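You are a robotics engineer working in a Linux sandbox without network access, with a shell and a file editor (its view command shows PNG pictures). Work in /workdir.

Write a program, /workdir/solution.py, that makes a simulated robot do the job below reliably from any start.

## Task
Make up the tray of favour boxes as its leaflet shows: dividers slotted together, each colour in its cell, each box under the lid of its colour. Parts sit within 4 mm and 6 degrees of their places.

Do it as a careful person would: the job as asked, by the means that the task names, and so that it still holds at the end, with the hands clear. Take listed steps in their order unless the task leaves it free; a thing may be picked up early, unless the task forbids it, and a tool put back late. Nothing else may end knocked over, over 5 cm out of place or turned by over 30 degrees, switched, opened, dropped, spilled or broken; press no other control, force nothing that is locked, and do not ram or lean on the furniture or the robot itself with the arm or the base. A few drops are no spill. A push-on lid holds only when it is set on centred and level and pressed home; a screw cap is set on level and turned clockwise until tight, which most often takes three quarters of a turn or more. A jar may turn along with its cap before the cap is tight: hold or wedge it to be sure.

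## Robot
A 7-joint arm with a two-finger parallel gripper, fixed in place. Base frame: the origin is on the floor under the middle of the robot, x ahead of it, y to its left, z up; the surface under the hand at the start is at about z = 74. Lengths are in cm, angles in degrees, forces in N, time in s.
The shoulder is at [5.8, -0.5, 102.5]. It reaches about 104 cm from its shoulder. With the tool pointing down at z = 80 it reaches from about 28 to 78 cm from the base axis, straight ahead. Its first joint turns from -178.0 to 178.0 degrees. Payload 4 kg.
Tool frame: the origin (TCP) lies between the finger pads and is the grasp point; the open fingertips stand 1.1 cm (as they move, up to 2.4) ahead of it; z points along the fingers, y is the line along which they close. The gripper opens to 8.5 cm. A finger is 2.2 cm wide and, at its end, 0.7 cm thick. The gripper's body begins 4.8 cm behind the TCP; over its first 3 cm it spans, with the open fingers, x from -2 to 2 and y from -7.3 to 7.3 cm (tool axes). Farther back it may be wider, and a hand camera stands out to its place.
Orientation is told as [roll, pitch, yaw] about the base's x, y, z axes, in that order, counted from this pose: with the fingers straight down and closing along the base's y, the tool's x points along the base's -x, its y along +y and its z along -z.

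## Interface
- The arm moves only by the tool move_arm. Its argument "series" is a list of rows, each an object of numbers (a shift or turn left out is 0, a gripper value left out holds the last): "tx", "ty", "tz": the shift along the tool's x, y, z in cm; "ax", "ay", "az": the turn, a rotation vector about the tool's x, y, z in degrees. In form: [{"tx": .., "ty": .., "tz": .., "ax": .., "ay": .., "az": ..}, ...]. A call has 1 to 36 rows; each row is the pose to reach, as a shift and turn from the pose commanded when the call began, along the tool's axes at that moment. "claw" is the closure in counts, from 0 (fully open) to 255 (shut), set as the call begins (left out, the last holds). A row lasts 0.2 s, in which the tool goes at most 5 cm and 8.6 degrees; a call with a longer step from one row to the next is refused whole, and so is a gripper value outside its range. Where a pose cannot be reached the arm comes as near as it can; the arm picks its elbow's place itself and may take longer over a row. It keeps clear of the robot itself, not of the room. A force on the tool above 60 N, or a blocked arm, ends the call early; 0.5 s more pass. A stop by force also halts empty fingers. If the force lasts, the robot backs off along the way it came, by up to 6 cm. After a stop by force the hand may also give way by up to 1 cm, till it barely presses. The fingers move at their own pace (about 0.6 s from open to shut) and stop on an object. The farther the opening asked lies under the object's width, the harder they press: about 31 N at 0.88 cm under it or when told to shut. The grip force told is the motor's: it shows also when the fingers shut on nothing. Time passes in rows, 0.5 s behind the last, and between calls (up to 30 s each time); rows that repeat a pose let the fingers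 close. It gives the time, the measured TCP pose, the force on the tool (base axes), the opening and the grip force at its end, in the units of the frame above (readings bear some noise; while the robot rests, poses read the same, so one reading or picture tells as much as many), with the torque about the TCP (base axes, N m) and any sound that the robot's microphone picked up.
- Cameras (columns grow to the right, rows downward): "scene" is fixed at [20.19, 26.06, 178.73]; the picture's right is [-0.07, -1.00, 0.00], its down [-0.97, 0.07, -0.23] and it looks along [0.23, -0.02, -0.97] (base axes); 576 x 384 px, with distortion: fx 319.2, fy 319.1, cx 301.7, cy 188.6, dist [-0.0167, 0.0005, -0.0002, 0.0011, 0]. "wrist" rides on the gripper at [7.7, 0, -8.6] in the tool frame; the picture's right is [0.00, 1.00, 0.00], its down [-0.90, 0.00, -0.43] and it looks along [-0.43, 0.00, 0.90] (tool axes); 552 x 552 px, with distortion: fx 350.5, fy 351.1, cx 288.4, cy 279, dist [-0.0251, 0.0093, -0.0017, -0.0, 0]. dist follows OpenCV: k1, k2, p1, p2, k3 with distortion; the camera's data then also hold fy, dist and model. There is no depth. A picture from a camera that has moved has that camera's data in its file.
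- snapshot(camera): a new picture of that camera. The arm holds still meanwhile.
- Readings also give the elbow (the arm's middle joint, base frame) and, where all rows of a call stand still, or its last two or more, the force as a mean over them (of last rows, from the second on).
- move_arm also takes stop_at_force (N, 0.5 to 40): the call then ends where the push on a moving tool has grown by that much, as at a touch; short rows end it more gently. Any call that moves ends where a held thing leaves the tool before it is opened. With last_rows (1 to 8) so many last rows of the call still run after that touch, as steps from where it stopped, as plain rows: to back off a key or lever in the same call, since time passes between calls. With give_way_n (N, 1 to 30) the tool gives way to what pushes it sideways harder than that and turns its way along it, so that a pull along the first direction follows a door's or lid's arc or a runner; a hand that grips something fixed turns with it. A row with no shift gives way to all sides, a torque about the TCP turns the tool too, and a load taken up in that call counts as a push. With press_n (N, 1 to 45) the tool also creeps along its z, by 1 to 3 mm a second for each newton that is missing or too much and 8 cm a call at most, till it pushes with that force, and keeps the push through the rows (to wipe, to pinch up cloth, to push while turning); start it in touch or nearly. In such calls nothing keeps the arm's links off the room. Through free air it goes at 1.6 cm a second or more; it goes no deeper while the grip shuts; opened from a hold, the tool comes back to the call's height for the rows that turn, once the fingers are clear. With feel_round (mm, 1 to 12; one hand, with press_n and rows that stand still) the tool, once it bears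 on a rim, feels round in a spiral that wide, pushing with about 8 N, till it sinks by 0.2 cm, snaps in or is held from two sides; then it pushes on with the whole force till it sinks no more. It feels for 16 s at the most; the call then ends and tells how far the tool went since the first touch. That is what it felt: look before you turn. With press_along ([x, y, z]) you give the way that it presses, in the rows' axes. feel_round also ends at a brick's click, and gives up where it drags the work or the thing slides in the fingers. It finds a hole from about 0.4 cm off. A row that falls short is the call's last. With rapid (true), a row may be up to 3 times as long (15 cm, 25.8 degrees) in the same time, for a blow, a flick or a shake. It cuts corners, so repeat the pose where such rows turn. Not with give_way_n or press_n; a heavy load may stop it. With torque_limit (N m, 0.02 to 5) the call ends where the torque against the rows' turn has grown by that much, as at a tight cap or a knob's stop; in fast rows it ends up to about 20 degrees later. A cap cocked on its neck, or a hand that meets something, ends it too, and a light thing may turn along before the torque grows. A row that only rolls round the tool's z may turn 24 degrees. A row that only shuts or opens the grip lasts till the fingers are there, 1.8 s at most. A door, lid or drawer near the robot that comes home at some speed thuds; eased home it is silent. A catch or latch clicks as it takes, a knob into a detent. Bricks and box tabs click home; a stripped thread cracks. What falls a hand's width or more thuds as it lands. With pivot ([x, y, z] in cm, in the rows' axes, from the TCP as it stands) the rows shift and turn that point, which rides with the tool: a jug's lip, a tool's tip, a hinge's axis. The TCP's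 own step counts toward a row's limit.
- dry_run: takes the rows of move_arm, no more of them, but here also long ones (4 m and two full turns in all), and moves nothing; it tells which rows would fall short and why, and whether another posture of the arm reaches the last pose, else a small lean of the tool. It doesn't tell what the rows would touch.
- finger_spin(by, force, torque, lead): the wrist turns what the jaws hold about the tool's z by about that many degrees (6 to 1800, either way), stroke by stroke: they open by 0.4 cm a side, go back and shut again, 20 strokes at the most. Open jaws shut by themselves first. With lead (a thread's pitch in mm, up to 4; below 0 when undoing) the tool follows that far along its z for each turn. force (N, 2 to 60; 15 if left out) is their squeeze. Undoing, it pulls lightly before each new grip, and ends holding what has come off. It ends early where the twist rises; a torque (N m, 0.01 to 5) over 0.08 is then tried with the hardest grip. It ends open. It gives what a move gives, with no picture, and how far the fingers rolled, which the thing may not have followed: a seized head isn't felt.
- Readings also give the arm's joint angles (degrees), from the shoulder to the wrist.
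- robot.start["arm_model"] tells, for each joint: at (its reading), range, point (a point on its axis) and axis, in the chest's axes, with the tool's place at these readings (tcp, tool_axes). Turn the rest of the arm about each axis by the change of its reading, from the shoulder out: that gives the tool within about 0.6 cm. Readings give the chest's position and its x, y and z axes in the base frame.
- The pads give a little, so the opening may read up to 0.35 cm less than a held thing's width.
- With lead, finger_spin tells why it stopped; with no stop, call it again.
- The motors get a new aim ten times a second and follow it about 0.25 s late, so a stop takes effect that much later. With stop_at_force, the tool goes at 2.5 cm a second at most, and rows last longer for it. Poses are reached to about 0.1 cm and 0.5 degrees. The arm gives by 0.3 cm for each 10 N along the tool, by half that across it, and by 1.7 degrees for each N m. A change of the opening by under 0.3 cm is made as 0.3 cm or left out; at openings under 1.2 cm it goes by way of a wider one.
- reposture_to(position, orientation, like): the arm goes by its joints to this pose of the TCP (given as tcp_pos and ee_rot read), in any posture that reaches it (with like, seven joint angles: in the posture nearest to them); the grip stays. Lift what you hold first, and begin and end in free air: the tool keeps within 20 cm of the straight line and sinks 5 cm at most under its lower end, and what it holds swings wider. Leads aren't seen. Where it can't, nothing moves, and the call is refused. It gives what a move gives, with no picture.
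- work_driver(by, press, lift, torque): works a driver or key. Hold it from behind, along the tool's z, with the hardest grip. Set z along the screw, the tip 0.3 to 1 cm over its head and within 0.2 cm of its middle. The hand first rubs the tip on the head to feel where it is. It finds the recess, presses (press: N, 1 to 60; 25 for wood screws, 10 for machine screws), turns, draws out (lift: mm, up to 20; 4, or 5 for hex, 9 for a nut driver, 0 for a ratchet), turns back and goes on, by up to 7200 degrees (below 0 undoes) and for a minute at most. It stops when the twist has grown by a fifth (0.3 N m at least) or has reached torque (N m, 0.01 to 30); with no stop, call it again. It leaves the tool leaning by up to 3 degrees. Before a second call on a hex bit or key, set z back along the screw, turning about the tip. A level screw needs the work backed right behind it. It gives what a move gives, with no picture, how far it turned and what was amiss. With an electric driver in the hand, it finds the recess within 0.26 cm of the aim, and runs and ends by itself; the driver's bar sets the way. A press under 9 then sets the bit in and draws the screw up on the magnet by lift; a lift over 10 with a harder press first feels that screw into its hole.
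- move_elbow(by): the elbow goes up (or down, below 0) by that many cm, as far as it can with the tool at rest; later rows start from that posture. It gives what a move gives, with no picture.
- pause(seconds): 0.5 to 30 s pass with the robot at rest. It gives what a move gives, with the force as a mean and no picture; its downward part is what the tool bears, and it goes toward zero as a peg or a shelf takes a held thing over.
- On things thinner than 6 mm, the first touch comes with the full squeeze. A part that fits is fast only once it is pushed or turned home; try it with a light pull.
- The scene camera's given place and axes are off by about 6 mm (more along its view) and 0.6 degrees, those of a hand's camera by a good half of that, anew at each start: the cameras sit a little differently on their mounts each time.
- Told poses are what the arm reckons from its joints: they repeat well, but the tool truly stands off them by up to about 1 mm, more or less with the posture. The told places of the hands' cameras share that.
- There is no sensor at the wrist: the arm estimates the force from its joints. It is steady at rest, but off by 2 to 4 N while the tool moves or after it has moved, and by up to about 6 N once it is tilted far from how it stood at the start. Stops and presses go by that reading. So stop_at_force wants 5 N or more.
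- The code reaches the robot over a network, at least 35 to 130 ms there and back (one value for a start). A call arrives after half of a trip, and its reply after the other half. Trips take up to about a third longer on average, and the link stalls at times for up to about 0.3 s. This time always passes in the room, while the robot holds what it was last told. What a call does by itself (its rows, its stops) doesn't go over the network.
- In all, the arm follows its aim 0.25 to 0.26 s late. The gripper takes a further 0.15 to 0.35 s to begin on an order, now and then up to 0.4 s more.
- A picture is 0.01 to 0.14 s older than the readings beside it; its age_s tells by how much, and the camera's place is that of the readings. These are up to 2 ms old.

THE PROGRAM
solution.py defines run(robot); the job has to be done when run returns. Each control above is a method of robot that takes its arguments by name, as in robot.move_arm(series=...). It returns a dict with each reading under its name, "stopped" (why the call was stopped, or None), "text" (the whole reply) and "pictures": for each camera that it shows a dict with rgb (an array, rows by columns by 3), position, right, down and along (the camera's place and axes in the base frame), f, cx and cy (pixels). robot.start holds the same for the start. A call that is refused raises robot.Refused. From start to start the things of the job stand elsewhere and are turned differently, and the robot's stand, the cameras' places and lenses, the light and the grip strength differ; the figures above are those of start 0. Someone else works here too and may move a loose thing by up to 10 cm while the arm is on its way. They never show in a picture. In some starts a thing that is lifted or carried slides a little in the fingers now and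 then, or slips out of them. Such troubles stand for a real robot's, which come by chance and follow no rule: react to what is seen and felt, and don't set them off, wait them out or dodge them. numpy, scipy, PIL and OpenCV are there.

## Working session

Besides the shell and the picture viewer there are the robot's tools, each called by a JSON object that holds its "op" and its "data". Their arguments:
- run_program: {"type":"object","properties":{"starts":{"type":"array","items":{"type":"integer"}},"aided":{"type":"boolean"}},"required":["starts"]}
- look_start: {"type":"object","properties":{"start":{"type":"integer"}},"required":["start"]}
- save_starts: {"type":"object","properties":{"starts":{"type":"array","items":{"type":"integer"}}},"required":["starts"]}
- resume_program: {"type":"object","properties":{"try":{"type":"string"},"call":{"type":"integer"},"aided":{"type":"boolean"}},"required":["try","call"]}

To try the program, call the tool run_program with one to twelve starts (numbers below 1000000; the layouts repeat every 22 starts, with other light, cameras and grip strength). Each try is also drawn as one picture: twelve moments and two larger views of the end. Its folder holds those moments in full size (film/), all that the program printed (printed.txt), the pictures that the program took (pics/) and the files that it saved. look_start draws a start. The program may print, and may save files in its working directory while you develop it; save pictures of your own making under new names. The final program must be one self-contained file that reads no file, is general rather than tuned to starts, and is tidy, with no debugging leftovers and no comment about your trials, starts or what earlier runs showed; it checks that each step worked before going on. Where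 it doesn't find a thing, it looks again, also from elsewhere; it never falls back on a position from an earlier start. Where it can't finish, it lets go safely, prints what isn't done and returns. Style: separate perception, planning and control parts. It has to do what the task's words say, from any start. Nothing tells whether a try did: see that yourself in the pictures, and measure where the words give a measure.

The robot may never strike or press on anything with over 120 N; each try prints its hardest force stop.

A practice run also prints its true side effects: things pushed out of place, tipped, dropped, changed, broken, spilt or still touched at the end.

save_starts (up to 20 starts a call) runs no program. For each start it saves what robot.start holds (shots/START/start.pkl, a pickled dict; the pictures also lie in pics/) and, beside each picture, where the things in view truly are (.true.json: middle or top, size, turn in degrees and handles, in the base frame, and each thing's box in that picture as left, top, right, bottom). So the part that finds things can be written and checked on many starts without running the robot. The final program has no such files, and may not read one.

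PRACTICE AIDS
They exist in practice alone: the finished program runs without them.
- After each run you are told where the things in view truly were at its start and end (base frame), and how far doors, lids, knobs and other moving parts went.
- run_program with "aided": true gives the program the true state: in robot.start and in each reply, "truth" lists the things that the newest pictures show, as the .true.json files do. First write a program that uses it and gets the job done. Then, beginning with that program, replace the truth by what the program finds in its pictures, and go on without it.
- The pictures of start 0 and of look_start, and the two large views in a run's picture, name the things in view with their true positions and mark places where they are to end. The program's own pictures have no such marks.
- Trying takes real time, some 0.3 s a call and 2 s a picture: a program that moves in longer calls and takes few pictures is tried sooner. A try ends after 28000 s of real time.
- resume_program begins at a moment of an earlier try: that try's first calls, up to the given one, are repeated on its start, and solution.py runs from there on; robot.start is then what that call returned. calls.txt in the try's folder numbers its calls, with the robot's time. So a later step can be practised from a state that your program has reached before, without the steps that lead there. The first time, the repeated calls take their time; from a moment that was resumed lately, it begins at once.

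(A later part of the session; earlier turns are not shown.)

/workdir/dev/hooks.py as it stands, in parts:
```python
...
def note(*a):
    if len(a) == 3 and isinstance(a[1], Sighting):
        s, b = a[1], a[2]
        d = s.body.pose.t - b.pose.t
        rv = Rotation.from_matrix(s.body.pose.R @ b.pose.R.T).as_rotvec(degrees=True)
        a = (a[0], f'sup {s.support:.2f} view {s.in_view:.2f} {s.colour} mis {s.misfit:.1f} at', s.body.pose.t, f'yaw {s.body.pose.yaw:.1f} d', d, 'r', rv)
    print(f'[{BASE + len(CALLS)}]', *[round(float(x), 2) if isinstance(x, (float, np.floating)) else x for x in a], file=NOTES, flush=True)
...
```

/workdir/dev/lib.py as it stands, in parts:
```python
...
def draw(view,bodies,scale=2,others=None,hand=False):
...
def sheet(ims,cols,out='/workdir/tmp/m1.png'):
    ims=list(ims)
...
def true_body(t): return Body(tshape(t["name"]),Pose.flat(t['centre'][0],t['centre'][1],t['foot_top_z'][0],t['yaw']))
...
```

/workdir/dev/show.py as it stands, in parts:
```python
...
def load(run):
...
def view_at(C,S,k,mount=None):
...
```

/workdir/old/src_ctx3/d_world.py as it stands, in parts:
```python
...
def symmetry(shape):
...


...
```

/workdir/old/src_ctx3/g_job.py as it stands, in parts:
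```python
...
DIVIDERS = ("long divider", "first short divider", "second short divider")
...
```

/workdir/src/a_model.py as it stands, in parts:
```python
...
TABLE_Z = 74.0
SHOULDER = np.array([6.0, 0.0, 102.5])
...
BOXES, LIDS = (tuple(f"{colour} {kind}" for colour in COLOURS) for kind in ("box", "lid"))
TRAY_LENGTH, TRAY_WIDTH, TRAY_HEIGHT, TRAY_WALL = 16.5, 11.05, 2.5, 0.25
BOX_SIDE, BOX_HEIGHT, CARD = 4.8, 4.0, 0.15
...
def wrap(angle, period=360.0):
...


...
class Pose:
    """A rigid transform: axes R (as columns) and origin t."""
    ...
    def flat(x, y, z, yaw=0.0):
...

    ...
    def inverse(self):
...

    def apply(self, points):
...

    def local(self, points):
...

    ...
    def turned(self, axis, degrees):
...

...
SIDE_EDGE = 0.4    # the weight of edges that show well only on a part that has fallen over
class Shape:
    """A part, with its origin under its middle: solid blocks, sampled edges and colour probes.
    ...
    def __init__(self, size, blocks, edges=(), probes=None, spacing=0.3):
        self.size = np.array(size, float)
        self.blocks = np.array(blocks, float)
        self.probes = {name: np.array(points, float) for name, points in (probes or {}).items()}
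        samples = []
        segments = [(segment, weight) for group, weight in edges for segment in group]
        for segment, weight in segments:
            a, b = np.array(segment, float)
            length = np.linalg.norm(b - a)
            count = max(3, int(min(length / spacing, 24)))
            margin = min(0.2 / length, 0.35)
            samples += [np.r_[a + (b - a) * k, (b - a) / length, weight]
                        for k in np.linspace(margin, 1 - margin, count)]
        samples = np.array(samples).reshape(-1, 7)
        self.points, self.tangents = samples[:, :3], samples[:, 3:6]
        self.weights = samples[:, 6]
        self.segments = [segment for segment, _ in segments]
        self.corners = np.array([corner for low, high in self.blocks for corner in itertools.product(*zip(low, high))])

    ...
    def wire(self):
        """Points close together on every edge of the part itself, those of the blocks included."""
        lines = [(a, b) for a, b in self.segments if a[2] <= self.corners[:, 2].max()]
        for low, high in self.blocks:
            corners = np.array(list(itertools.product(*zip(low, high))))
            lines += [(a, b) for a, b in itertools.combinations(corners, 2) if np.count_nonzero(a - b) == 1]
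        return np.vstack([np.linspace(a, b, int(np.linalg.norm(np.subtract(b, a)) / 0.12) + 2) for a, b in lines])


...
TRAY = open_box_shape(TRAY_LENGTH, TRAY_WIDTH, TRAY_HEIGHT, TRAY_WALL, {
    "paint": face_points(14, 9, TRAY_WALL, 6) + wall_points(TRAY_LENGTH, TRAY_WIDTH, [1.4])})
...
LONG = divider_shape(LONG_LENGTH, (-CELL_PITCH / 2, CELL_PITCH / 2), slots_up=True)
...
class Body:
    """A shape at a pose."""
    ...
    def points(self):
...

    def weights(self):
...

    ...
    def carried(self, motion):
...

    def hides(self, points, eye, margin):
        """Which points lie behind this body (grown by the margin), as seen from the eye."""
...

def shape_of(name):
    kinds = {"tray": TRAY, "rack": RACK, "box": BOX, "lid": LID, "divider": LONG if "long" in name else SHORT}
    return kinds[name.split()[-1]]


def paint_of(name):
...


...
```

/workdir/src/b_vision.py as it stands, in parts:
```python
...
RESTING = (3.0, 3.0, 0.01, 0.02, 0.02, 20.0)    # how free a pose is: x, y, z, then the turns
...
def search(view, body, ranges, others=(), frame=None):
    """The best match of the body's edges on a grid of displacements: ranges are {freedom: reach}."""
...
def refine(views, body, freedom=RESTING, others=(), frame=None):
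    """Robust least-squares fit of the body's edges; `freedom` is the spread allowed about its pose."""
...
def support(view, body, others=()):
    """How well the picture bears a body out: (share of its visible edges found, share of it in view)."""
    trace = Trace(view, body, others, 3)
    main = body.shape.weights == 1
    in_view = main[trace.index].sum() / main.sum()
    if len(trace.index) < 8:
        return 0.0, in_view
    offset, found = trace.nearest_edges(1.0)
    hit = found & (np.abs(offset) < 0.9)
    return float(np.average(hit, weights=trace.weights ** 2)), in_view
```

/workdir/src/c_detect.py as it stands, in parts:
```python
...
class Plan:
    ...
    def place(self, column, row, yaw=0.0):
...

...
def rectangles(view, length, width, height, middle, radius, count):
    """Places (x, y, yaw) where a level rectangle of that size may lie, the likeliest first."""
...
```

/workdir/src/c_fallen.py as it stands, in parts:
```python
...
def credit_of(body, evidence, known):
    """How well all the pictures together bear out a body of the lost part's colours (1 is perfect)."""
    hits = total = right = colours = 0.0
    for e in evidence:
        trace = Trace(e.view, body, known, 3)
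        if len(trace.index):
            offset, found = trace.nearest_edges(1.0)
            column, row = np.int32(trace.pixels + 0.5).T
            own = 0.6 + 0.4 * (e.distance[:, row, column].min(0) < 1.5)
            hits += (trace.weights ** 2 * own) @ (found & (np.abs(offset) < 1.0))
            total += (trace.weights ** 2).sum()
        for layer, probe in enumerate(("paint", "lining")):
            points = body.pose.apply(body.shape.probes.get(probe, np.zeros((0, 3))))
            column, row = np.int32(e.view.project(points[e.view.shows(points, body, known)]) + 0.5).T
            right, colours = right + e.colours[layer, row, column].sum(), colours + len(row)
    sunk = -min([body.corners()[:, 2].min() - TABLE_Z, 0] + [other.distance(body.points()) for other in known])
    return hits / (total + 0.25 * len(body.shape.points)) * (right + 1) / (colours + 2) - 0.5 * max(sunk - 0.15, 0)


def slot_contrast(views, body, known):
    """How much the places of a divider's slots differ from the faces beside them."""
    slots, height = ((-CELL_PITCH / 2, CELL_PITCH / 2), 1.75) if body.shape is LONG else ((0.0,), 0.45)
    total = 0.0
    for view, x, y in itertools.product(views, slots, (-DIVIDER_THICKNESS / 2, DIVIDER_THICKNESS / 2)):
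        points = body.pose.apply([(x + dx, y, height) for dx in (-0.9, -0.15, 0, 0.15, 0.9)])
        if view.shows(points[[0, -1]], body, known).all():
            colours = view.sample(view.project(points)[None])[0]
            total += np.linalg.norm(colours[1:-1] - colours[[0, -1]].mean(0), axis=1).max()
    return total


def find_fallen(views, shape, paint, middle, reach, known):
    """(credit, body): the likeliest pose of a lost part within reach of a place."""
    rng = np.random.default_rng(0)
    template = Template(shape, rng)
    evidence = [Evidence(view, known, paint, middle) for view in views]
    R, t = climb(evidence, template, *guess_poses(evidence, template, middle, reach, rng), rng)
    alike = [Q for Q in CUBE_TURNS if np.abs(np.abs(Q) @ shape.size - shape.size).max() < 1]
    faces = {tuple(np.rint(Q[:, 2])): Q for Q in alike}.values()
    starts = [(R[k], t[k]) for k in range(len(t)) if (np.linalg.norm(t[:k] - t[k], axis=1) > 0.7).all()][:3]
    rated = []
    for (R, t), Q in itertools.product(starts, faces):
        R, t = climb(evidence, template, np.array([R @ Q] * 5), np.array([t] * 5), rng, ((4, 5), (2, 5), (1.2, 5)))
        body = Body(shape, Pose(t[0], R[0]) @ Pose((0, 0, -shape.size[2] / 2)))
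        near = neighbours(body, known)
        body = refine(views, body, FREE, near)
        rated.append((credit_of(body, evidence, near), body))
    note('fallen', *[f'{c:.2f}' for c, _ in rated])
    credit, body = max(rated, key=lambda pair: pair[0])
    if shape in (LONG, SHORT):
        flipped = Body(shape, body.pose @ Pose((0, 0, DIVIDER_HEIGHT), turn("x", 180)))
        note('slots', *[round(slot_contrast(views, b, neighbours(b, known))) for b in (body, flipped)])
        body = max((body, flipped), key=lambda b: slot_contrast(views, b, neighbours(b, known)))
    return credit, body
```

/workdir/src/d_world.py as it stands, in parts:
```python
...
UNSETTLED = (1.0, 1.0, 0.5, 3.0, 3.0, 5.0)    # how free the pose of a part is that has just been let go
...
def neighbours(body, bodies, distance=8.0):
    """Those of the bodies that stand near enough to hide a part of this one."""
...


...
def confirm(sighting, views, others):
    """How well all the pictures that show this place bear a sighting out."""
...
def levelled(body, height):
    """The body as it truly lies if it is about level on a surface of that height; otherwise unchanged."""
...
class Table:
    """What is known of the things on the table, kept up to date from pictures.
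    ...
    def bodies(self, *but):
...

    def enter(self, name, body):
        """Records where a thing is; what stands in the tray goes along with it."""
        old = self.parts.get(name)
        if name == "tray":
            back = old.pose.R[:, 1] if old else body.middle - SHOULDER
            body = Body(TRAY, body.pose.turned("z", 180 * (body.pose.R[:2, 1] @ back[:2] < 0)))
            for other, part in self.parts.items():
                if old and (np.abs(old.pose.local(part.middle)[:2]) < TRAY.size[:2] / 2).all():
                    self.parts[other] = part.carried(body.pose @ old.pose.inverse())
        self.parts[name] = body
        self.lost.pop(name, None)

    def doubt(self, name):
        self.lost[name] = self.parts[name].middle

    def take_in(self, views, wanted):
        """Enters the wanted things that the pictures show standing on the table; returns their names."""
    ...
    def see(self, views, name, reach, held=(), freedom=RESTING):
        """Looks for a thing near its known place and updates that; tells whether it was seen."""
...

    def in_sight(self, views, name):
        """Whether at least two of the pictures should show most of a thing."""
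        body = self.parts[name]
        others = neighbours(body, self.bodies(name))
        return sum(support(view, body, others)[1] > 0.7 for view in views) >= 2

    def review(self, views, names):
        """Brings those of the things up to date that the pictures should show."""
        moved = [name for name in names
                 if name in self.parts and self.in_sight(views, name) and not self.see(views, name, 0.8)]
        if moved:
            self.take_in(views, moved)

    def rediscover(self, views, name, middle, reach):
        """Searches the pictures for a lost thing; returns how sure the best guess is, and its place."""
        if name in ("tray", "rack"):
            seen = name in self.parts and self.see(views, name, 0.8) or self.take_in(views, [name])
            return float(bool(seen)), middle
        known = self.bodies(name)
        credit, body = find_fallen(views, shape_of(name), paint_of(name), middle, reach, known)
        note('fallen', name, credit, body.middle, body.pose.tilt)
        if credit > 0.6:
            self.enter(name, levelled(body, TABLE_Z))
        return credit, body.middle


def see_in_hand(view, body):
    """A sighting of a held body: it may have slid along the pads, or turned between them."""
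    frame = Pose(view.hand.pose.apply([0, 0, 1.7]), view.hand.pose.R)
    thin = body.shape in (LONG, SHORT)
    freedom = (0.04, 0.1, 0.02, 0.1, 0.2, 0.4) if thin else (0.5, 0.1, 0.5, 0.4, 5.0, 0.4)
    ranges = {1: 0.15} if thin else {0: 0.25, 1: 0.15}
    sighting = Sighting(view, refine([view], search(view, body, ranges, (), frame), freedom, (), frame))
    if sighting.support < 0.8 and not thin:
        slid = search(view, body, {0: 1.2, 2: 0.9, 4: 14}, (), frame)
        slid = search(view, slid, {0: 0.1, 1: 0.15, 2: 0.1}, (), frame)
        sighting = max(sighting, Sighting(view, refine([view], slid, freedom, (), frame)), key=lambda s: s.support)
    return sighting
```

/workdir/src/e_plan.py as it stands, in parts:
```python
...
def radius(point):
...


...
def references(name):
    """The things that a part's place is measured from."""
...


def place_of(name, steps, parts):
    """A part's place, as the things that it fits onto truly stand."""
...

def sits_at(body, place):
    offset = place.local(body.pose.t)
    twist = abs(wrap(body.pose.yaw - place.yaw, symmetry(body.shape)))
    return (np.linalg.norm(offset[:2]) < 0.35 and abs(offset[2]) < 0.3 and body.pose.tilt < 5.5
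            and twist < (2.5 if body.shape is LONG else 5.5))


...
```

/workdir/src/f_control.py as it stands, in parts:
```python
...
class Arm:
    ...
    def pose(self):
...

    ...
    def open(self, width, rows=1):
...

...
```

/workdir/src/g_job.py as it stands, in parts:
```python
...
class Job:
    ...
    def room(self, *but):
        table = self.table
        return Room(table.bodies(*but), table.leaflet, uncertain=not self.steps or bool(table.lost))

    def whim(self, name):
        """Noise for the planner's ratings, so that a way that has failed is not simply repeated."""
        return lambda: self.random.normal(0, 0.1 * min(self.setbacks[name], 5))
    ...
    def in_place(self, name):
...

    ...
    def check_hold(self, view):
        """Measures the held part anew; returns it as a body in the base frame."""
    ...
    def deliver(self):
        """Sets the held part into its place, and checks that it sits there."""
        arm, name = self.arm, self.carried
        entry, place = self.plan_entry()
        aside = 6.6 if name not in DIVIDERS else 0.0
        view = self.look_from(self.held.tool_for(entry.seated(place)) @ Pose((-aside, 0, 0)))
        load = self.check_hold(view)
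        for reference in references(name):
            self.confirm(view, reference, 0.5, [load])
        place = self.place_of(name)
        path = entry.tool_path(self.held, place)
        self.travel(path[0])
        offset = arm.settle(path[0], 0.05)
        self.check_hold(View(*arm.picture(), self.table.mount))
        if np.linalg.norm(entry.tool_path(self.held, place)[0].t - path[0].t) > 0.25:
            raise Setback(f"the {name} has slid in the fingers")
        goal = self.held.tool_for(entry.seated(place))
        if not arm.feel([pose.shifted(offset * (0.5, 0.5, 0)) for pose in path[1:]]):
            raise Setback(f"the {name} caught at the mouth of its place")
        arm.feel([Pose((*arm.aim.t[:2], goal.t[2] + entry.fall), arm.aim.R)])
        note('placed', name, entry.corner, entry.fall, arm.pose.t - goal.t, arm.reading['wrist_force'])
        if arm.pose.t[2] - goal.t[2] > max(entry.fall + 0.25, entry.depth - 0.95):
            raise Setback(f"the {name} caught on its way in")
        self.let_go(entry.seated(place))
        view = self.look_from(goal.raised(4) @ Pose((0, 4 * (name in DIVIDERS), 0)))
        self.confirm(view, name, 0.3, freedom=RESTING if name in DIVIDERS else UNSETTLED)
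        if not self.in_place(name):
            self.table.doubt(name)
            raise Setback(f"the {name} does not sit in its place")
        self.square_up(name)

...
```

```bash
cd /workdir && cat dev/hooks.py dev/main_job.py dev/main_chaos.py dev/build.sh dev/ev.py dev/trace.py dev/show.py dev/lib.py; ls; ls tries 2>/dev/null | tail -30
```

```text
# ---- dev hooks ----
import pickle, time, traceback
np.set_printoptions(precision=2, suppress=True, linewidth=200)
CALLS = []; NOTES = open('notes.txt', 'w'); BASE = 0; STATES = []
def note(*a):
    if len(a) == 3 and isinstance(a[1], Sighting):
        s, b = a[1], a[2]
        d = s.body.pose.t - b.pose.t
        rv = Rotation.from_matrix(s.body.pose.R @ b.pose.R.T).as_rotvec(degrees=True)
        a = (a[0], f'sup {s.support:.2f} view {s.in_view:.2f} {s.colour} mis {s.misfit:.1f} at', s.body.pose.t, f'yaw {s.body.pose.yaw:.1f} d', d, 'r', rv)
    print(f'[{BASE + len(CALLS)}]', *[round(float(x), 2) if isinstance(x, (float, np.floating)) else x for x in a], file=NOTES, flush=True)
class Recorder:
    """Logs calls; with chaos > 0 it opens the jaws now and then during a carry (practice of recoveries only)."""
    def __init__(self, robot, chaos=None):
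        self._r = robot; self.start = robot.start; self.Refused = robot.Refused; self.chaos = chaos; self.job = None
    def log(self, name, k):
        r = getattr(self._r, name)(**k)
        CALLS.append((name, k, {a: b for a, b in r.items()}))
        if r.get('stopped') and 'as much as was asked' not in r['stopped']: note('STOP', name, r['stopped'])
        return r
    def __getattr__(self, name):
        def call(**k):
            job = self.job
            if name == 'move_arm' and self.chaos and job.arm.load_width and 'claw' not in k:
                n = self.chaos(job, k)
                if n is not None:
                    w = job.arm.load_width; note('CHAOS', job.carried, n, len(k['series']))
                    rows = k['series']; P = [Pose([r[a] for a in ('tx', 'ty', 'tz')], Rotation.from_rotvec([r[a] for a in ('ax', 'ay', 'az')], degrees=True).as_matrix()) for r in rows]
                    def rel(base, poses):
                        return [dict(zip(("tx", "ty", "tz", "ax", "ay", "az"), np.r_[(s := base.inverse() @ p).t, Rotation.from_matrix(s.R).as_rotvec(degrees=True)].tolist())) for p in poses]
                    base = Pose()
                    if n: self.log(name, dict(series=rows[:n])); base = P[n - 1]
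                    self.log(name, dict(series=rel(base, P[n:n + 3]), claw=claw_for(w + 1.0)))
                    r = self.log(name, dict(series=[{'tx': 0}], claw=claw_for(w - SQUEEZE)))
                    r['stopped'] = 'stopped: the held thing left the tool' if r['grip_width'] < w - 0.18 else 'stopped (chaos)'
                    return r
            return self.log(name, k)
        return call
def pack(job):
    t = job.table; P = lambda p: (p.t, p.R)
    return dict(call=BASE + len(CALLS), base=BASE, mount=t.mount, parts={n: P(b.pose) for n, b in t.parts.items()}, lost=dict(t.lost), steps={n: P(p) for n, p in job.steps.items()}, ground=list(t.ground),
                leaflet=t.leaflet and P(t.leaflet.pose), tic=P(job.arm.tool_in_camera), aim=P(job.arm.aim), carried=job.carried, held=job.held and (P(job.held.pose), job.held.width),
                setbacks=dict(job.setbacks), picks=dict(job.picks))
def unpack(job, s):
    t = job.table
    t.mount = s['mount']; t.parts = {n: Body(shape_of(n), Pose(*p)) for n, p in s['parts'].items()}; t.ground = s['ground']; t.lost = s['lost']; job.steps = {n: Pose(*p) for n, p in s['steps'].items()}
    t.leaflet = Body(LEAFLET, Pose(*s['leaflet'])); job.arm.tool_in_camera = Pose(*s['tic']); job.arm.aim = Pose(*s['aim']); job.carried = s['carried']
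    if s['held']: job.held = job.grasp = Held(shape_of(job.carried), Pose(*s['held'][0]), s['held'][1]); job.arm.load_width = s['held'][1]
def dev_run(robot, chaos=None, state=None, stop=None):
    rec = Recorder(robot, chaos); job = rec.job = Job(rec); act = job.act
    def logged():
        STATES.append(pack(job))
        if stop and stop(job): raise Unfinished('dev stop')
        return act()
    job.act = logged
    if state: unpack(job, state); job.survey = lambda: None
    try:
        job.work(); print('DONE', dict(job.setbacks))
    except Exception as e:
        note(traceback.format_exc()); print('FAILED', repr(e)[:150], dict(job.setbacks))
    try:
        STATES.append(pack(job)); rec.chaos = None; job.stand_down()
    except Exception as e:
        note(traceback.format_exc())
    pickle.dump((CALLS, STATES), open('log.pkl', 'wb'))
def run(robot):
    dev_run(robot)
def run(robot):
    rng = np.random.default_rng(int(np.ravel(robot.start['pictures']['wrist']['rgb'])[:9999].sum()))
    done = collections.Counter()
    def chaos(job, k):
        name = job.carried
        if done[name] or 'stop_at_force' in k and rng.random() < 0.8: return None
        if rng.random() > (0.2 if name in DIVIDERS else 0.11) * min(len(k['series']) / 10, 1.5): return None
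        done[name] += 1
        return int(rng.integers(len(k['series'])))
    dev_run(robot, chaos)
#!/bin/bash
cd /workdir; cat src/[a-z]_*.py dev/hooks.py ${1:-dev/main_job.py} > solution.py; python -m py_compile solution.py && wc -l solution.py
import sys,re
for run in sys.argv[1:]:
    out=[]
    for l in open(f'/workdir/runs/{run}/notes.txt'):
        l=re.sub(r'np.float64|array|[\[\](),]',' ',l); l=re.sub(r'(\d+\.\d)\d',r'\1',re.sub(r' +',' ',l)).strip()
        l=l.replace(' divider','').replace('first short','s1').replace('second short','s2')
        if re.search(r'SETBACK',l): out.append(re.sub(r'SETBACK (s1|s2|long|\w+ box|\w+ lid|tray) (the )?','!',l)[:70])
        elif re.search(r'fallen [a-z]',l): w=l.split(); out.append(f"found c{w[-5]} z{w[-2]} t{float(w[-1]):.0f}")
        elif '=====' in l and not re.search(r'(s1|s2|long|box|lid) 0 ',l): w=l.split(); out.append(w[0]+' '+' '.join(w[2:-4])+f' p{w[-3]} r{w[-2]}' if 'None' not in l else l)
        elif 'CHAOS' in l: out.append('\n  '+' '.join(l.split()[:-2]))
    print(run,' | '.join(out)[:int(__import__('os').environ.get('N',2500))])
import pickle,sys,re,glob,numpy as np
run,a,b,pat=sys.argv[1],int(sys.argv[2]),int(sys.argv[3]),sys.argv[4]
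C,S=pickle.load(open(f'/workdir/runs/{run}/log.pkl','rb'))
N={}
for l in open(f'/workdir/runs/{run}/notes.txt'):
    m=re.match(r'\[(\d+)\] (.*)',l)
    if m: N.setdefault(int(m[1]),[]).append(m[2])
last={}
for k in range(a,min(b,len(C))+1):
    for n in N.get(k,[]):
        if n.startswith(("settle","feel","gripped")): continue
        print(k,re.sub(r' +',' ',re.sub(r'stopped in row.*tool got','STOP',re.sub(r' mis \S+','',n)))[:125])
    r=C[k-1][2]
    if C[k-1][0]=='snapshot':
        t=[(t['name'].split()[0][0]+t['name'].split()[-1][0],*t['centre'],int(t['yaw']),t['tilt']) for t in r.get('truth') or [] if re.search(pat,t['name'])]
        new=[x for x in t if x not in last]; last=set(t)|set(last)
        if new: print(k,'   TRUE',' '.join(str(x).replace(' ','').replace("'",'') for x in new))
exec(open('/workdir/dev/lib.py').read())
def load(run):
    C,S=pickle.load(open(glob.glob(f'/workdir/runs/{run}/log.pkl')[0],'rb')); return C,S
def view_at(C,S,k,mount=None):
    base=S[0].get('base',0) if S else 0
    r=C[k-1-base][2]; prev=[c[2] for c in C[:k-base] if 'tcp_pos' in c[2]][-1]
    return mkview(prev,r['pictures']['wrist'],S[0]['mount'] if S else np.zeros(6)),prev,r
if __name__=='__main__':
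    C,S=load(sys.argv[1]); ims=[]
    for k in map(int,sys.argv[3:]):
        v,prev,r=view_at(C,S,k)
        im=np.ascontiguousarray(r['pictures']['wrist']['rgb'][...,::-1]); cv2.putText(im,str(k),(5,25),0,.8,(0,0,255),2); ims.append(im)
        if os.environ.get('T'): print(k,[(t['name'],t['centre'],t['yaw'],t['tilt']) for t in r.get('truth') or [] if os.environ['T'] in t['name']])
    sheet(ims,int(sys.argv[2]))
import pickle, json, glob, sys, os, numpy as np, cv2
np.set_printoptions(precision=3,suppress=True,linewidth=170)
for f in sorted(glob.glob('/workdir/src/*.py')): exec(compile(open(f).read(),f,'exec'))
def read_pose(r): return Pose(r['tcp_pos'],Rotation.from_euler('xyz',r['ee_rot'],degrees=True).as_matrix()@TOOL_DOWN)
def mkview(r,pic,mount=np.zeros(6)): return View(pic,Body(hand_shape(r['grip_width']),read_pose(r)),mount)
def draw(view,bodies,scale=2,others=None,hand=False):
    im=cv2.resize(np.clip(view.rgb,0,255).astype(np.uint8)[...,::-1],None,fx=scale,fy=scale,interpolation=cv2.INTER_CUBIC)
    for b in bodies:
        t=Trace(view,b,[o for o in (bodies if others is None else others) if o is not b],3)
        if not len(t.index): continue
        off,f=t.nearest_edges(1.0)
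        for p,ok in zip(t.pixels,f&(abs(off)<.9)):
            cv2.circle(im,tuple(int(v) for v in np.round(((p+.5)*scale-.5)*16)),14,(0,255,0) if ok else (255,0,255),-1,cv2.LINE_AA,4)
    if hand:
        u,v=np.meshgrid(np.arange(0,552,2.),np.arange(0,552,2.)); d=np.c_[(np.c_[u.ravel(),v.ravel()]-view.centre)/view.focal,np.ones(u.size)]
        m=view.hand.hides(view.camera.apply(d*30),view.camera.t,0.1).reshape(u.shape).astype(np.uint8)
        m=cv2.resize(m,im.shape[1::-1],interpolation=cv2.INTER_NEAREST)
        cv2.drawContours(im,cv2.findContours(m,cv2.RETR_LIST,cv2.CHAIN_APPROX_NONE)[0],-1,(0,255,255),1)
    return im
def sheet(ims,cols,out='/workdir/tmp/m1.png'):
    ims=list(ims)
    while len(ims)%cols: ims.append(ims[0]*0)
    cv2.imwrite(out,np.vstack([np.hstack(ims[i:i+cols]) for i in range(0,len(ims),cols)]))
def true_body(t): return Body(tshape(t["name"]),Pose.flat(t['centre'][0],t['centre'][1],t['foot_top_z'][0],t['yaw']))
def tshape(n): return TRAY if 'tray' in n else LID if 'lid' in n else BOX if 'box' in n else LONG if 'long' in n else SHORT if 'short' in n else RACK
def note(*a): pass
__pycache__
dev
old
pics
runs
shots
solution.py
src
start0
tmp
```

```bash
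cd /workdir && ls runs | tail -12; grep -h "slots" runs/015_*/notes.txt runs/014_*/notes.txt | tr '\n' ' '; echo; cat dev/t14.py | head -40; du -sh runs; df -h /workdir | tail -1
```

```text
013_start15
013_start16
013_start17
013_start18
014_start10
014_start3
015_start0
015_start1
015_start19
015_start2
015_start20
015_start4
[46] slots 964 74 [77] slots 1177 24 [128] slots 0 19 [138] slots 0 12 [151] slots 0 18 [164] slots 0 13 [174] slots 0 24 [187] slots 0 12 [197] slots 0 16 [210] slots 0 11 [223] slots 284 17 [46] slots 380 44 [69] slots 170 28 [110] slots 752 14 [131] slots 56 32 [46] slots 1252 31 [113] slots 281 18 [88] slots 514 19 
exec(open('/workdir/dev/cases.py').read().split("if __name__")[0])
import time
LAST=[]
def note(*a): LAST[:]=a
ims=[]
for c in all_cases():
    if len(sys.argv)>1 and c['id'] not in sys.argv[1:]: continue
    t0=time.time(); views=case_views(c); known=case_known(c)
    credit,b=find_fallen(views,shape_of(c['name']),paint_of(c['name']),c['point'],13,known)
    t=min(c['all'],key=lambda t:np.linalg.norm(t['centre']-b.middle)) if c['all'] else None
    err=np.linalg.norm(t['centre']-b.middle) if t else -1
    bad=not t or err>.2 or abs(t['tilt']-b.pose.tilt)>4
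    rest=sorted([float(x) for x in LAST[1:]])[::-1]
    print(c['id'],c['name'][:9],f"{credit:.2f}/{next((x for x in rest if x<credit-.03),0):.2f} e{err:.2f} t{b.pose.tilt:.0f}/{t and t['tilt']} {time.time()-t0:.0f}s",'BAD' if bad else '',end=' | ',flush=True)
    if bad or len(sys.argv)>1: ims.append(cv2.resize(draw(views[1],[b],1,known)[:400,76:476],(330,330),interpolation=cv2.INTER_AREA))
if ims: sheet(ims,5)
4.1G	runs
/dev/vda        252G  5.6G   76G   7% /
```

```bash
cd /workdir && python - <<'EOF'
import re
def sub(path, old, new):
    s=open(path).read(); assert s.count(old)==1,(path,old,s.count(old)); open(path,'w').write(s.replace(old,new))
sub('src/b_vision.py','''    main = body.shape.weights == 1
    in_view = main[trace.index].sum() / main.sum()
''','''    main = (body.weights() == 1) & ~body.hides(body.points(), view.camera.t, -0.004)
    in_view = main[trace.index].sum() / max(main.sum(), 1)
''')
sub('src/c_fallen.py','''    """How much the places of a divider's slots differ from the faces beside them."""''',
 '''    """How much the places of a divider's slots differ from the faces beside them (below 0: plain card)."""''')
sub('src/c_fallen.py','''axis=1).max()
    return total''','''axis=1).max() - 15
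    return total''')
sub('src/c_fallen.py','''    hits = total = right = colours = 0.0
''','''    if any(other.shape is body.shape and np.linalg.norm(other.middle - body.middle) < max(0.35, 0.2 * body.shape.size[1])
           for other in known):
        return 0.0
    hits = total = right = colours = 0.0
''')
sub('src/c_fallen.py','''key=lambda b: slot_contrast(views, b, neighbours(b, known)))
''','''key=lambda b: slot_contrast(views, b, neighbours(b, known)) - 0.1 * b.pose.tilt)
''')
sub('src/e_plan.py','''def sits_at(body, place):
    offset = place.local(body.pose.t)
    twist = abs(wrap(body.pose.yaw - place.yaw, symmetry(body.shape)))
    return (np.linalg.norm(offset[:2]) < 0.35 and abs(offset[2]) < 0.3 and body.pose.tilt < 5.5
            and twist < (2.5 if body.shape is LONG else 5.5))
''','''def sits_at(body, place, confined):
    """Whether a part is at its place; one that other parts confine can be nowhere else once it is down."""
    offset = place.local(body.pose.t)
    twist = abs(wrap(body.pose.yaw - place.yaw, symmetry(body.shape)))
    most_offset, most_twist = (1.2, 10.0) if confined else (0.3, 2.5)
    return (np.linalg.norm(offset[:2]) < most_offset and twist < most_twist
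            and abs(offset[2]) < 0.3 and body.pose.tilt < 5.5)
''')
sub('src/g_job.py','''        table = self.table
        return (name in table.parts and name not in table.lost and "tray" in table.parts
                and sits_at(table.parts[name], self.place_of(name)))
''','''        table = self.table
        confined = name != DIVIDERS[0] or all(self.in_place(short) for short in DIVIDERS[1:])
        return (name in table.parts and name not in table.lost and "tray" in table.parts
                and sits_at(table.parts[name], self.place_of(name), confined))
''')
sub('src/g_job.py','''        load = self.check_hold(view)
        for reference in references(name):
''','''        load = self.check_hold(view)
        if name in LIDS:
            self.table.see([view], "tray", 0.5, [load])
        for reference in references(name):
''')
sub('src/g_job.py','''        self.confirm(view, name, 0.3, freedom=RESTING if name in DIVIDERS else UNSETTLED)
''','''        self.table.see([view], "tray", 0.5)
        self.confirm(view, name, 0.3, freedom=RESTING if name in DIVIDERS else UNSETTLED)
''')
sub('src/d_world.py','''        if name in ("tray", "rack"):
            seen = name in self.parts and self.see(views, name, 0.8) or self.take_in(views, [name])
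            return float(bool(seen)), middle
''','''        if name == "tray" and name in self.parts:
            return float(self.trace_tray(views, middle, reach)), middle
        if name in ("tray", "rack"):
            return float(bool(self.take_in(views, [name]))), middle
''')
sub('src/d_world.py','''    def review(self, views, names):
        """Brings those of the things up to date that the pictures should show."""
        moved = [name for name in names
                 if name in self.parts and self.in_sight(views, name) and not self.see(views, name, 0.8)]
        if moved:
            self.take_in(views, moved)
''','''    def review(self, views, names):
        """Brings those of the things up to date that the pictures should show."""
        moved = [name for name in names
                 if name in self.parts and self.in_sight(views, name) and not self.see(views, name, 0.8)]
        if "tray" in moved:
            self.trace_tray(views, self.parts["tray"].middle, 10)
        elif moved:
            self.take_in(views, moved)

    def trace_tray(self, views, middle, reach):
        """Looks for the tray wherever it may have been pushed to, with all that stands in it."""
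        guesses = [Body(TRAY, Pose.flat(x, y, TABLE_Z, yaw)) for view in views for x, y, yaw in rectangles(
            view, TRAY_LENGTH, TRAY_WIDTH, TABLE_Z + TRAY_HEIGHT, middle, reach + 10, 3)]
        rated = []
        for guess in [self.parts["tray"]] + guesses:
            trial = Table()
            trial.parts = dict(self.parts)
            trial.enter("tray", guess)
            if trial.see(views, "tray", 0.8):
                tray = trial.parts["tray"]
                marks = np.array([support(view, tray, neighbours(tray, trial.bodies())) for view in views])
                rated.append((marks.prod(1).sum() / (marks[:, 1].sum() + 0.1), tray))
        note('trace tray', *[round(credit, 2) for credit, _ in rated])
        credit, tray = max(rated, key=lambda pair: pair[0], default=(0, None))
        if credit > 0.6:
            self.enter("tray", tray)
        return credit > 0.6
''')
EOF
grep -n "tray sup" runs/014_start3/notes.txt | cut -c1-150 | tail -22
```

```text
9:[35] tray sup 0.97 view 0.58 brown mis 0.2 at [38.45 31.53 74.  ] yaw 39.7 d [ 0.   -0.03  0.01] r [ 0.   -0.    0.06]
23:[55] tray sup 0.98 view 0.74 brown mis 0.2 at [38.43 31.53 73.99] yaw 39.6 d [-0.02  0.   -0.01] r [-0.    0.   -0.14]
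37:[74] tray sup 0.93 view 0.79 brown mis 0.3 at [38.56 31.21 74.01] yaw 40.4 d [ 0.13 -0.32  0.01] r [-0.    0.    0.81]
52:[94] tray sup 1.00 view 0.47 brown mis 0.3 at [38.63 31.21 74.01] yaw 40.2 d [0.07 0.   0.  ] r [-0.    0.   -0.18]
66:[112] tray sup 1.00 view 0.42 brown mis 0.3 at [38.61 31.22 74.01] yaw 40.2 d [-0.02  0.    0.  ] r [-0.    0.    0.05]
79:[129] tray sup 0.97 view 0.58 brown mis 0.3 at [38.58 31.19 74.01] yaw 40.3 d [-0.03 -0.02  0.  ] r [-0.   -0.    0.02]
92:[147] tray sup 0.96 view 0.39 brown mis 0.4 at [38.56 31.2  74.01] yaw 40.2 d [-0.03  0.01  0.  ] r [ 0.   -0.   -0.06]
122:[176] tray sup 0.94 view 0.36 brown mis 0.3 at [38.51 31.07 74.01] yaw 40.2 d [-0.05 -0.13 -0.  ] r [ 0.    0.   -0.05]
160:[234] tray sup 1.00 view 0.14 brown mis 0.4 at [38.45 30.98 74.01] yaw 40.0 d [-0.06 -0.09 -0.  ] r [-0.    0.   -0.15]
```

```bash
cd /workdir && sed -i 's/confined = name != DIVIDERS\[0\] or all(self.in_place/confined = name != DIVIDERS[0] or any(self.in_place/' src/g_job.py && cat > dev/t19.py <<'EOF'
exec(open('/workdir/dev/show.py').read().split("if __name__")[0])
import time
LAST=[]
def note(*a):
    if a[0]=='trace tray': LAST[:]=a[1:]
rng=np.random.default_rng(1)
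for run in sys.argv[1:]:
    C,S=load(run)
    for s,nxt in zip(S,S[1:]):
        snaps=[k+1 for k in range(s['call'],nxt['call']) if C[k][0]=='snapshot']
        if not (s['lost'] or nxt is S[-1]) or len(snaps)<4: continue
        views=[view_at(C,S,k)[0] for k in snaps[:4]]
        t=Table(); t.parts={n:Body(shape_of(n),Pose(*p)) for n,p in s['parts'].items()}
        if not t.in_sight(views,'tray') and nxt is not S[-1]: continue
        true=t.parts['tray']; n_in=sum((np.abs(true.pose.local(b.middle)[:2])<TRAY.size[:2]/2).all() for b in t.bodies('tray'))
        d=rng.uniform(-6,6,2); 
        inside={n for n,b in t.parts.items() if (np.abs(true.pose.local(b.middle)[:2])<TRAY.size[:2]/2).all()}
        M=Pose.flat(*(true.pose.t[:2]+d),74,true.pose.yaw+rng.uniform(-20,20))@true.pose.inverse()
        t.parts={n:(b.carried(M) if n in inside else b) for n,b in t.parts.items()}
        t0=time.time(); ok=t.trace_tray(views,t.parts['tray'].middle,10)
        print(run,s['call'],n_in,ok,np.round(t.parts['tray'].pose.t-true.pose.t,2),round(t.parts['tray'].pose.yaw-true.pose.yaw,1),[float(x) for x in LAST],f'{time.time()-t0:.0f}s')
        del views
EOF
python dev/t19.py 014_start3 014_start10 015_start2 015_start19
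```

```text
014_start3 401 15 True [ 0.04  0.15 -0.01] 0.2 [0.6, 0.37, 0.59, 0.55, 0.39, 0.45, 0.5] 2s
014_start10 386 15 False [ 5.38 -2.26  0.  ] -3.1 [0.42, 0.58, 0.58, 0.4, 0.4, 0.43] 3s
015_start2 37 0 True [-0.03 -0.04  0.01] -0.0 [0.85, 0.87] 4s
015_start2 104 1 True [-0.02  0.02  0.  ] -0.1 [0.85, 0.85, 0.85, 0.58] 3s
015_start2 184 4 True [-0.02 -0.03  0.02] 0.1 [0.8, 0.8, 0.77, 0.77] 4s
015_start2 495 15 False [-0.56 -4.39  0.02] -3.9 [0.45, 0.42, 0.34, 0.43, 0.34] 3s
015_start19 59 1 True [-0.05 -0.    0.02] 0.0 [0.77, 0.76, 0.76, 0.77, 0.48] 4s
015_start19 100 2 True [-0.04  0.    0.  ] 0.1 [0.92, 0.92, 0.92, 0.92] 4s
015_start19 121 2 True [-0.03 -0.01  0.01] -0.1 [0.84, 0.84, 0.46, 0.83, 0.48] 3s
015_start19 461 15 True [0.18 0.02 0.02] -0.0 [0.38, 0.29, 0.78, 0.37, 0.3, 0.25] 2s
```

```bash
cd /workdir && cat > dev/t20.py <<'EOF'
exec(open('/workdir/dev/show.py').read().split("if __name__")[0])
C,S=load(sys.argv[1]); s=S[-2]
snaps=[k+1 for k in range(s['call'],S[-1]['call']) if C[k][0]=='snapshot']
t=Table(); t.parts={n:Body(shape_of(n),Pose(*p)) for n,p in S[-1]['parts'].items()}
ims=[]
for k in snaps[:4]:
    v,_,r=view_at(C,S,k); tr=[x for x in r['truth'] if 'tray' in x['name']][0]
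    true=true_body(tr); tray=t.parts['tray']; o=neighbours(tray,t.bodies())
    print(k,'model',tray.pose.t,round(tray.pose.yaw,1),'true',tr['centre'],tr['yaw'],np.round(support(v,tray,o),2),np.round(support(v,true,o),2))
    ims.append(draw(v,[true],2,t.bodies('tray'))[100:800,150:950])
sheet([cv2.resize(i,None,fx=.8,fy=.8,interpolation=cv2.INTER_AREA) for i in ims],2)
EOF
python dev/t20.py 014_start10
```

```text
388 model [39.462 26.938 73.995] -74.9 true [39.5, 27.0, 75.2] 105.0 [0.35 0.21] [0.04 0.12]
390 model [39.462 26.938 73.995] -74.9 true [39.5, 27.0, 75.2] 105.0 [0.16 0.12] [0.7  0.12]
392 model [39.462 26.938 73.995] -74.9 true [39.5, 27.0, 75.2] 105.0 [0.05 0.11] [1.   0.11]
394 model [39.462 26.938 73.995] -74.9 true [39.5, 27.0, 75.2] 105.0 [0.61 0.26] [0.77 0.17]
```

View /workdir/tmp/m1.png

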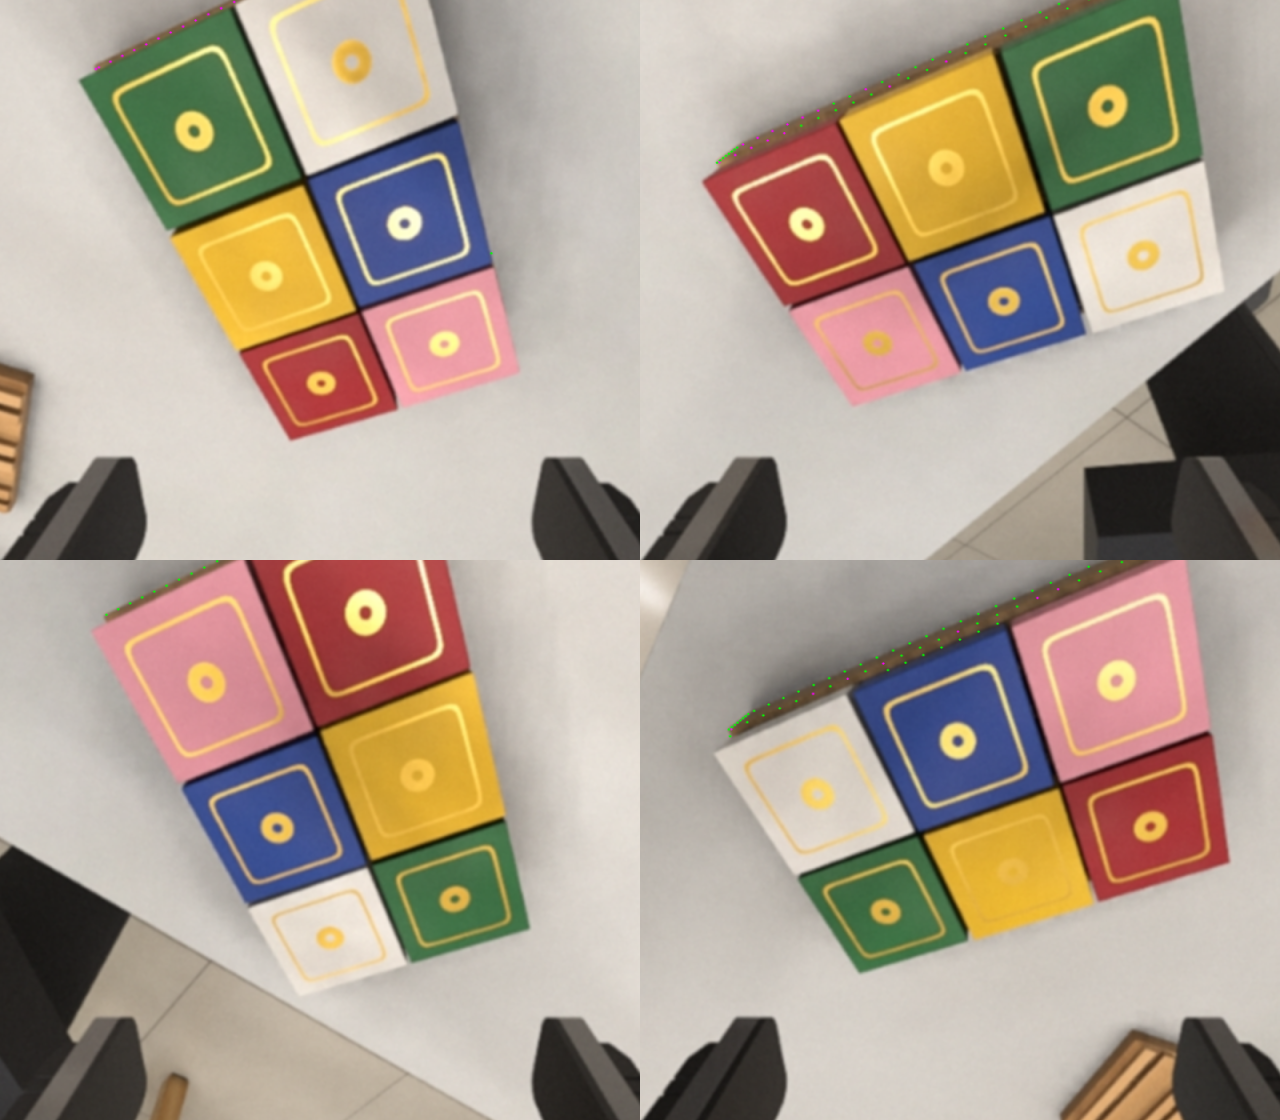

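```bash
cd /workdir && cat > dev/ed.py <<'EOF'
def sub(path, old, new):
    path='/workdir/src/'+path
    s=open(path).read(); assert s.count(old)==1,(path,old,s.count(old)); open(path,'w').write(s.replace(old,new))
def between(path, a, b, new):
    path='/workdir/src/'+path
    s=open(path).read(); i=s.index(a); j=s.index(b,i) if b else len(s); open(path,'w').write(s[:i]+new+s[j:])
EOF
python - <<'EOF'
exec(open('/workdir/dev/ed.py').read())
sub('a_model.py','''        samples = []
        segments = [(segment, weight) for group, weight in edges for segment in group]
        for segment, weight in segments:
''','''        self.edges = [(segment, weight) for group, weight in edges for segment in group]
        samples = []
        for segment, weight in self.edges:
''')
sub('a_model.py','''        self.segments = [segment for segment, _ in segments]
''','')
sub('a_model.py','for a, b in self.segments if','for (a, b), _ in self.edges if')
sub('a_model.py','''def shape_of(name):''','''def joined(bodies):
    """One shape, of the first body's size, for bodies that stand upright and about square to the axes."""
    blocks, edges = [], []
    for body in bodies:
        pose = Pose.flat(*body.pose.t, 90 * round(body.pose.yaw / 90))
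        blocks += [np.sort(pose.apply(corners), 0) for corners in body.shape.blocks]
        edges += [([pose.apply(segment)], weight) for segment, weight in body.shape.edges if weight >= SIDE_EDGE]
    return Shape(bodies[0].shape.size, blocks, edges, spacing=0.5)


def shape_of(name):''')
between('d_world.py','    def enter(self','    def doubt(','''    def in_tray(self):
        """The names of the tray and of all that lies in it or on it."""
        tray = self.parts["tray"]
        return [name for name, body in self.parts.items()
                if (np.abs(tray.pose.local(body.middle)[:2]) < TRAY.size[:2] / 2).all()]

    def enter(self, name, body):
        """Records where a thing is; what stands in the tray goes along with it."""
        old = self.parts.get(name)
        if name == "tray":
            back = old.pose.R[:, 1] if old else body.middle - SHOULDER
            body = Body(TRAY, body.pose.turned("z", 180 * (body.pose.R[:2, 1] @ back[:2] < 0)))
            for other in self.in_tray() if old else ():
                self.parts[other] = self.parts[other].carried(body.pose @ old.pose.inverse())
        self.parts[name] = body
        self.lost.pop(name, None)

''')
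between('d_world.py','    def in_sight(','def see_in_hand','''    def see_loaded_tray(self, views, held=(), radius=0.0):
        """Looks for the tray together with what stands in it: near its known place, or within the radius."""
        tray, names = self.parts["tray"], self.in_tray()
        load = [self.parts[name].carried(tray.pose.inverse()) for name in names if name != "tray"]
        shape = joined([Body(TRAY, Pose())] + [b for b in load if max(b.pose.tilt, abs(wrap(b.pose.yaw, 90))) < 6])
        others = neighbours(tray, self.bodies(*names)) + list(held)
        guesses = [(view, tray.pose) for view in views]
        for view, height in itertools.product(views, (TRAY_HEIGHT, TRAY_WALL + BOX_HEIGHT) if radius else ()):
            guesses += [(view, Pose.flat(x, y, TABLE_Z, tray.pose.yaw + wrap(yaw - tray.pose.yaw, 180))) for x, y, yaw
                        in rectangles(view, TRAY_LENGTH, TRAY_WIDTH, TABLE_Z + height, tray.middle, radius, 2)]
        rated = []
        for view, pose in guesses:
            body = refine(views, search(view, Body(shape, pose), {0: 0.8, 1: 0.8, 5: 3}, others), RESTING, others)
            found, in_view = np.array([support(each, body, others) for each in views]).T
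            rated.append((found @ in_view / (in_view.sum() + 0.05), body.pose))
        credit, pose = max(rated, key=lambda pair: pair[0], default=(0.0, None))
        note('loaded tray', credit, pose.t - tray.pose.t, pose.yaw - tray.pose.yaw, len(names), sorted(round(float(c), 2) for c, _ in rated) if radius else '')
        if credit > 0.5:
            self.enter("tray", Body(TRAY, pose))
        return credit > 0.5

    def in_sight(self, views, name):
        """Whether at least two of the pictures should show most of a thing."""
        body = self.parts[name]
        others = neighbours(body, self.bodies(name)) if name != "tray" else ()
        return sum(support(view, body, others)[1] > 0.7 for view in views) >= 2

    def review(self, views, names):
        """Brings those of the things up to date that the pictures should show."""
        names = [name for name in names if name in self.parts and self.in_sight(views, name)]
        if "tray" in names and not self.see_loaded_tray(views):
            self.see_loaded_tray(views, radius=20)
        moved = [name for name in names if name != "tray" and not self.see(views, name, 0.8)]
        if moved:
            self.take_in(views, moved)

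    def rediscover(self, views, name, middle, reach):
        """Searches the pictures for a lost thing; returns how sure the best guess is, and its place."""
        if name in ("tray", "rack"):
            seen = name == "tray" and name in self.parts and self.see_loaded_tray(views, radius=20)
            return float(bool(seen or self.take_in(views, [name]))), middle
        known = self.bodies(name)
        credit, body = find_fallen(views, shape_of(name), paint_of(name), middle, reach, known)
        note('fallen', name, credit, body.middle, body.pose.tilt)
        if credit > 0.6:
            self.enter(name, levelled(body, TABLE_Z))
        return credit, body.middle


''')
sub('g_job.py','self.table.see([view], "tray", 0.5, [load])','self.table.see_loaded_tray([view], [load])')
sub('g_job.py','self.table.see([view], "tray", 0.5)','self.table.see_loaded_tray([view])')
EOF
sed -i "s/a\[0\]=='trace tray': LAST\[:\]=a\[1:\]/a[0]=='loaded tray': LAST[:]=a[-1][-7:]/; s/t.trace_tray(views,t.parts\['tray'\].middle,10)/t.see_loaded_tray(views,radius=20)/" dev/t19.py; python dev/t19.py 014_start3 014_start10 015_start2 015_start19 015_start1 015_start0 2>&1 | cut -c1-130 | head -40
```

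```text
014_start3 158 7 True [-0.01 -0.05 -0.02] -0.1 [0.57, 0.76, 0.76, 0.76, 0.76, 0.76, 0.77] 6s
014_start3 187 8 True [ 0.05  0.01 -0.03] -0.1 [0.63, 0.75, 0.75, 0.75, 0.75, 0.75, 0.75] 7s
014_start3 215 8 True [ 0.1   0.01 -0.03] -0.0 [0.54, 0.8, 0.8, 0.8, 0.8, 0.8, 0.8] 6s
014_start3 401 15 True [-0.05  0.   -0.01] -0.1 [0.62, 0.62, 0.63, 0.63, 0.63, 0.64, 0.64] 14s
014_start10 187 7 True [-0.06  0.06  0.  ] -0.5 [0.53, 0.66, 0.7, 0.7, 0.7, 0.71, 0.71] 6s
014_start10 213 8 True [ 0.03 -0.03 -0.03] -0.1 [0.5, 0.69, 0.69, 0.69, 0.69, 0.69, 0.7] 6s
014_start10 303 12 True [ 0.07 -0.   -0.02] -0.5 [0.43, 0.46, 0.48, 0.51, 0.7, 0.7, 0.71] 8s
014_start10 386 15 True [-0.02 -0.05 -0.01] -0.0 [0.47, 0.5, 0.63, 0.64, 0.65, 0.65, 0.65] 14s
015_start2 37 0 True [-0.01 -0.03 -0.02] 0.0 [0.46, 0.47, 0.47, 0.56, 0.59, 0.89, 0.9] 1s
015_start2 104 1 True [-0.02 -0.03 -0.03] -0.1 [0.51, 0.57, 0.6, 0.62, 0.76, 0.89, 0.89] 2s
015_start2 184 4 True [-0.   -0.02 -0.01] 0.0 [0.56, 0.61, 0.66, 0.66, 0.67, 0.67, 0.67] 3s
015_start2 319 9 True [-0.14 -0.06  0.03] 0.0 [0.63, 0.63, 0.63, 0.63, 0.63, 0.63, 0.63] 7s
015_start2 394 11 True [-0.11 -0.05  0.01] -0.2 [0.3, 0.32, 0.36, 0.41, 0.42, 0.63, 0.72] 7s
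015_start2 431 12 True [-0.09 -0.07  0.02] 0.3 [0.45, 0.48, 0.69, 0.69, 0.72, 0.73, 0.73] 9s
015_start2 495 15 True [ 0.06 -0.14  0.01] -0.1 [0.48, 0.5, 0.56, 0.57, 0.57, 0.58, 0.61] 14s
015_start19 59 1 True [ 0.01 -0.   -0.01] 0.0 [0.81, 0.93, 0.93, 0.93, 0.93, 0.93, 0.93] 3s
015_start19 100 2 True [-0.04 -0.02 -0.  ] 0.1 [0.5, 0.55, 0.62, 0.9, 0.9, 0.9, 0.9] 3s
015_start19 121 2 True [ 0.03 -0.03  0.  ] -0.0 [0.49, 0.5, 0.54, 0.57, 0.58, 0.91, 0.91] 3s
015_start19 461 15 True [ 0.04 -0.02  0.01] -0.7 [0.53, 0.53, 0.59, 0.6, 0.6, 0.62, 0.63] 14s
015_start1 35 0 True [ 0.    0.01 -0.01] -0.0 [0.41, 0.42, 0.44, 0.48, 0.48, 0.66, 0.67] 2s
015_start1 235 7 True [0.01 0.02 0.05] -0.1 [0.7, 0.7, 0.71, 0.71, 0.71, 0.71, 0.71] 7s
015_start1 354 12 True [0.04 0.21 0.02] -0.2 [0.43, 0.43, 0.44, 0.44, 0.5, 0.58, 0.58] 10s
015_start1 385 13 True [0.06 0.15 0.03] -0.4 [0.41, 0.41, 0.52, 0.52, 0.54, 0.54, 0.54] 12s
015_start1 456 13 True [0.03 0.15 0.05] -0.4 [0.42, 0.42, 0.44, 0.53, 0.53, 0.53, 0.54] 12s
015_start0 37 0 True [-0.04 -0.04 -0.04] 0.1 [0.29, 0.34, 0.34, 0.41, 0.47, 0.51, 0.87] 2s
015_start0 67 0 True [ 0.06 -0.08 -0.02] -0.4 [0.29, 0.35, 0.37, 0.56, 0.63, 0.91, 0.91] 2s
015_start0 298 3 True [ 0.   -0.    0.02] 0.1 [0.44, 0.44, 0.45, 0.6, 0.6, 0.65, 0.66] 3s
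015_start0 376 6 True [-0.01  0.07  0.  ] 0.0 [0.49, 0.58, 0.78, 0.78, 0.79, 0.79, 0.79] 5s
015_start0 426 7 True [ 0.05 -0.02  0.01] -0.3 [0.51, 0.73, 0.73, 0.73, 0.73, 0.74, 0.74] 8s
015_start0 493 8 True [0.13 0.02 0.03] 0.1 [0.49, 0.56, 0.67, 0.69, 0.7, 0.71, 0.71] 7s
015_start0 624 12 True [ 0.12 -0.02  0.  ] 0.3 [0.44, 0.58, 0.59, 0.59, 0.59, 0.59, 0.59] 11s
015_start0 642 12 True [0.12 0.02 0.03] 0.4 [0.44, 0.45, 0.45, 0.61, 0.62, 0.62, 0.62] 10s
015_start0 730 15 True [-0.01 -0.02 -0.01] 0.1 [0.63, 0.63, 0.63, 0.63, 0.63, 0.64, 0.64] 16s
015_start0 740 15 True [ 0.02 -0.03  0.01] 0.3 [0.46, 0.61, 0.61, 0.61, 0.61, 0.62, 0.62] 16s
```

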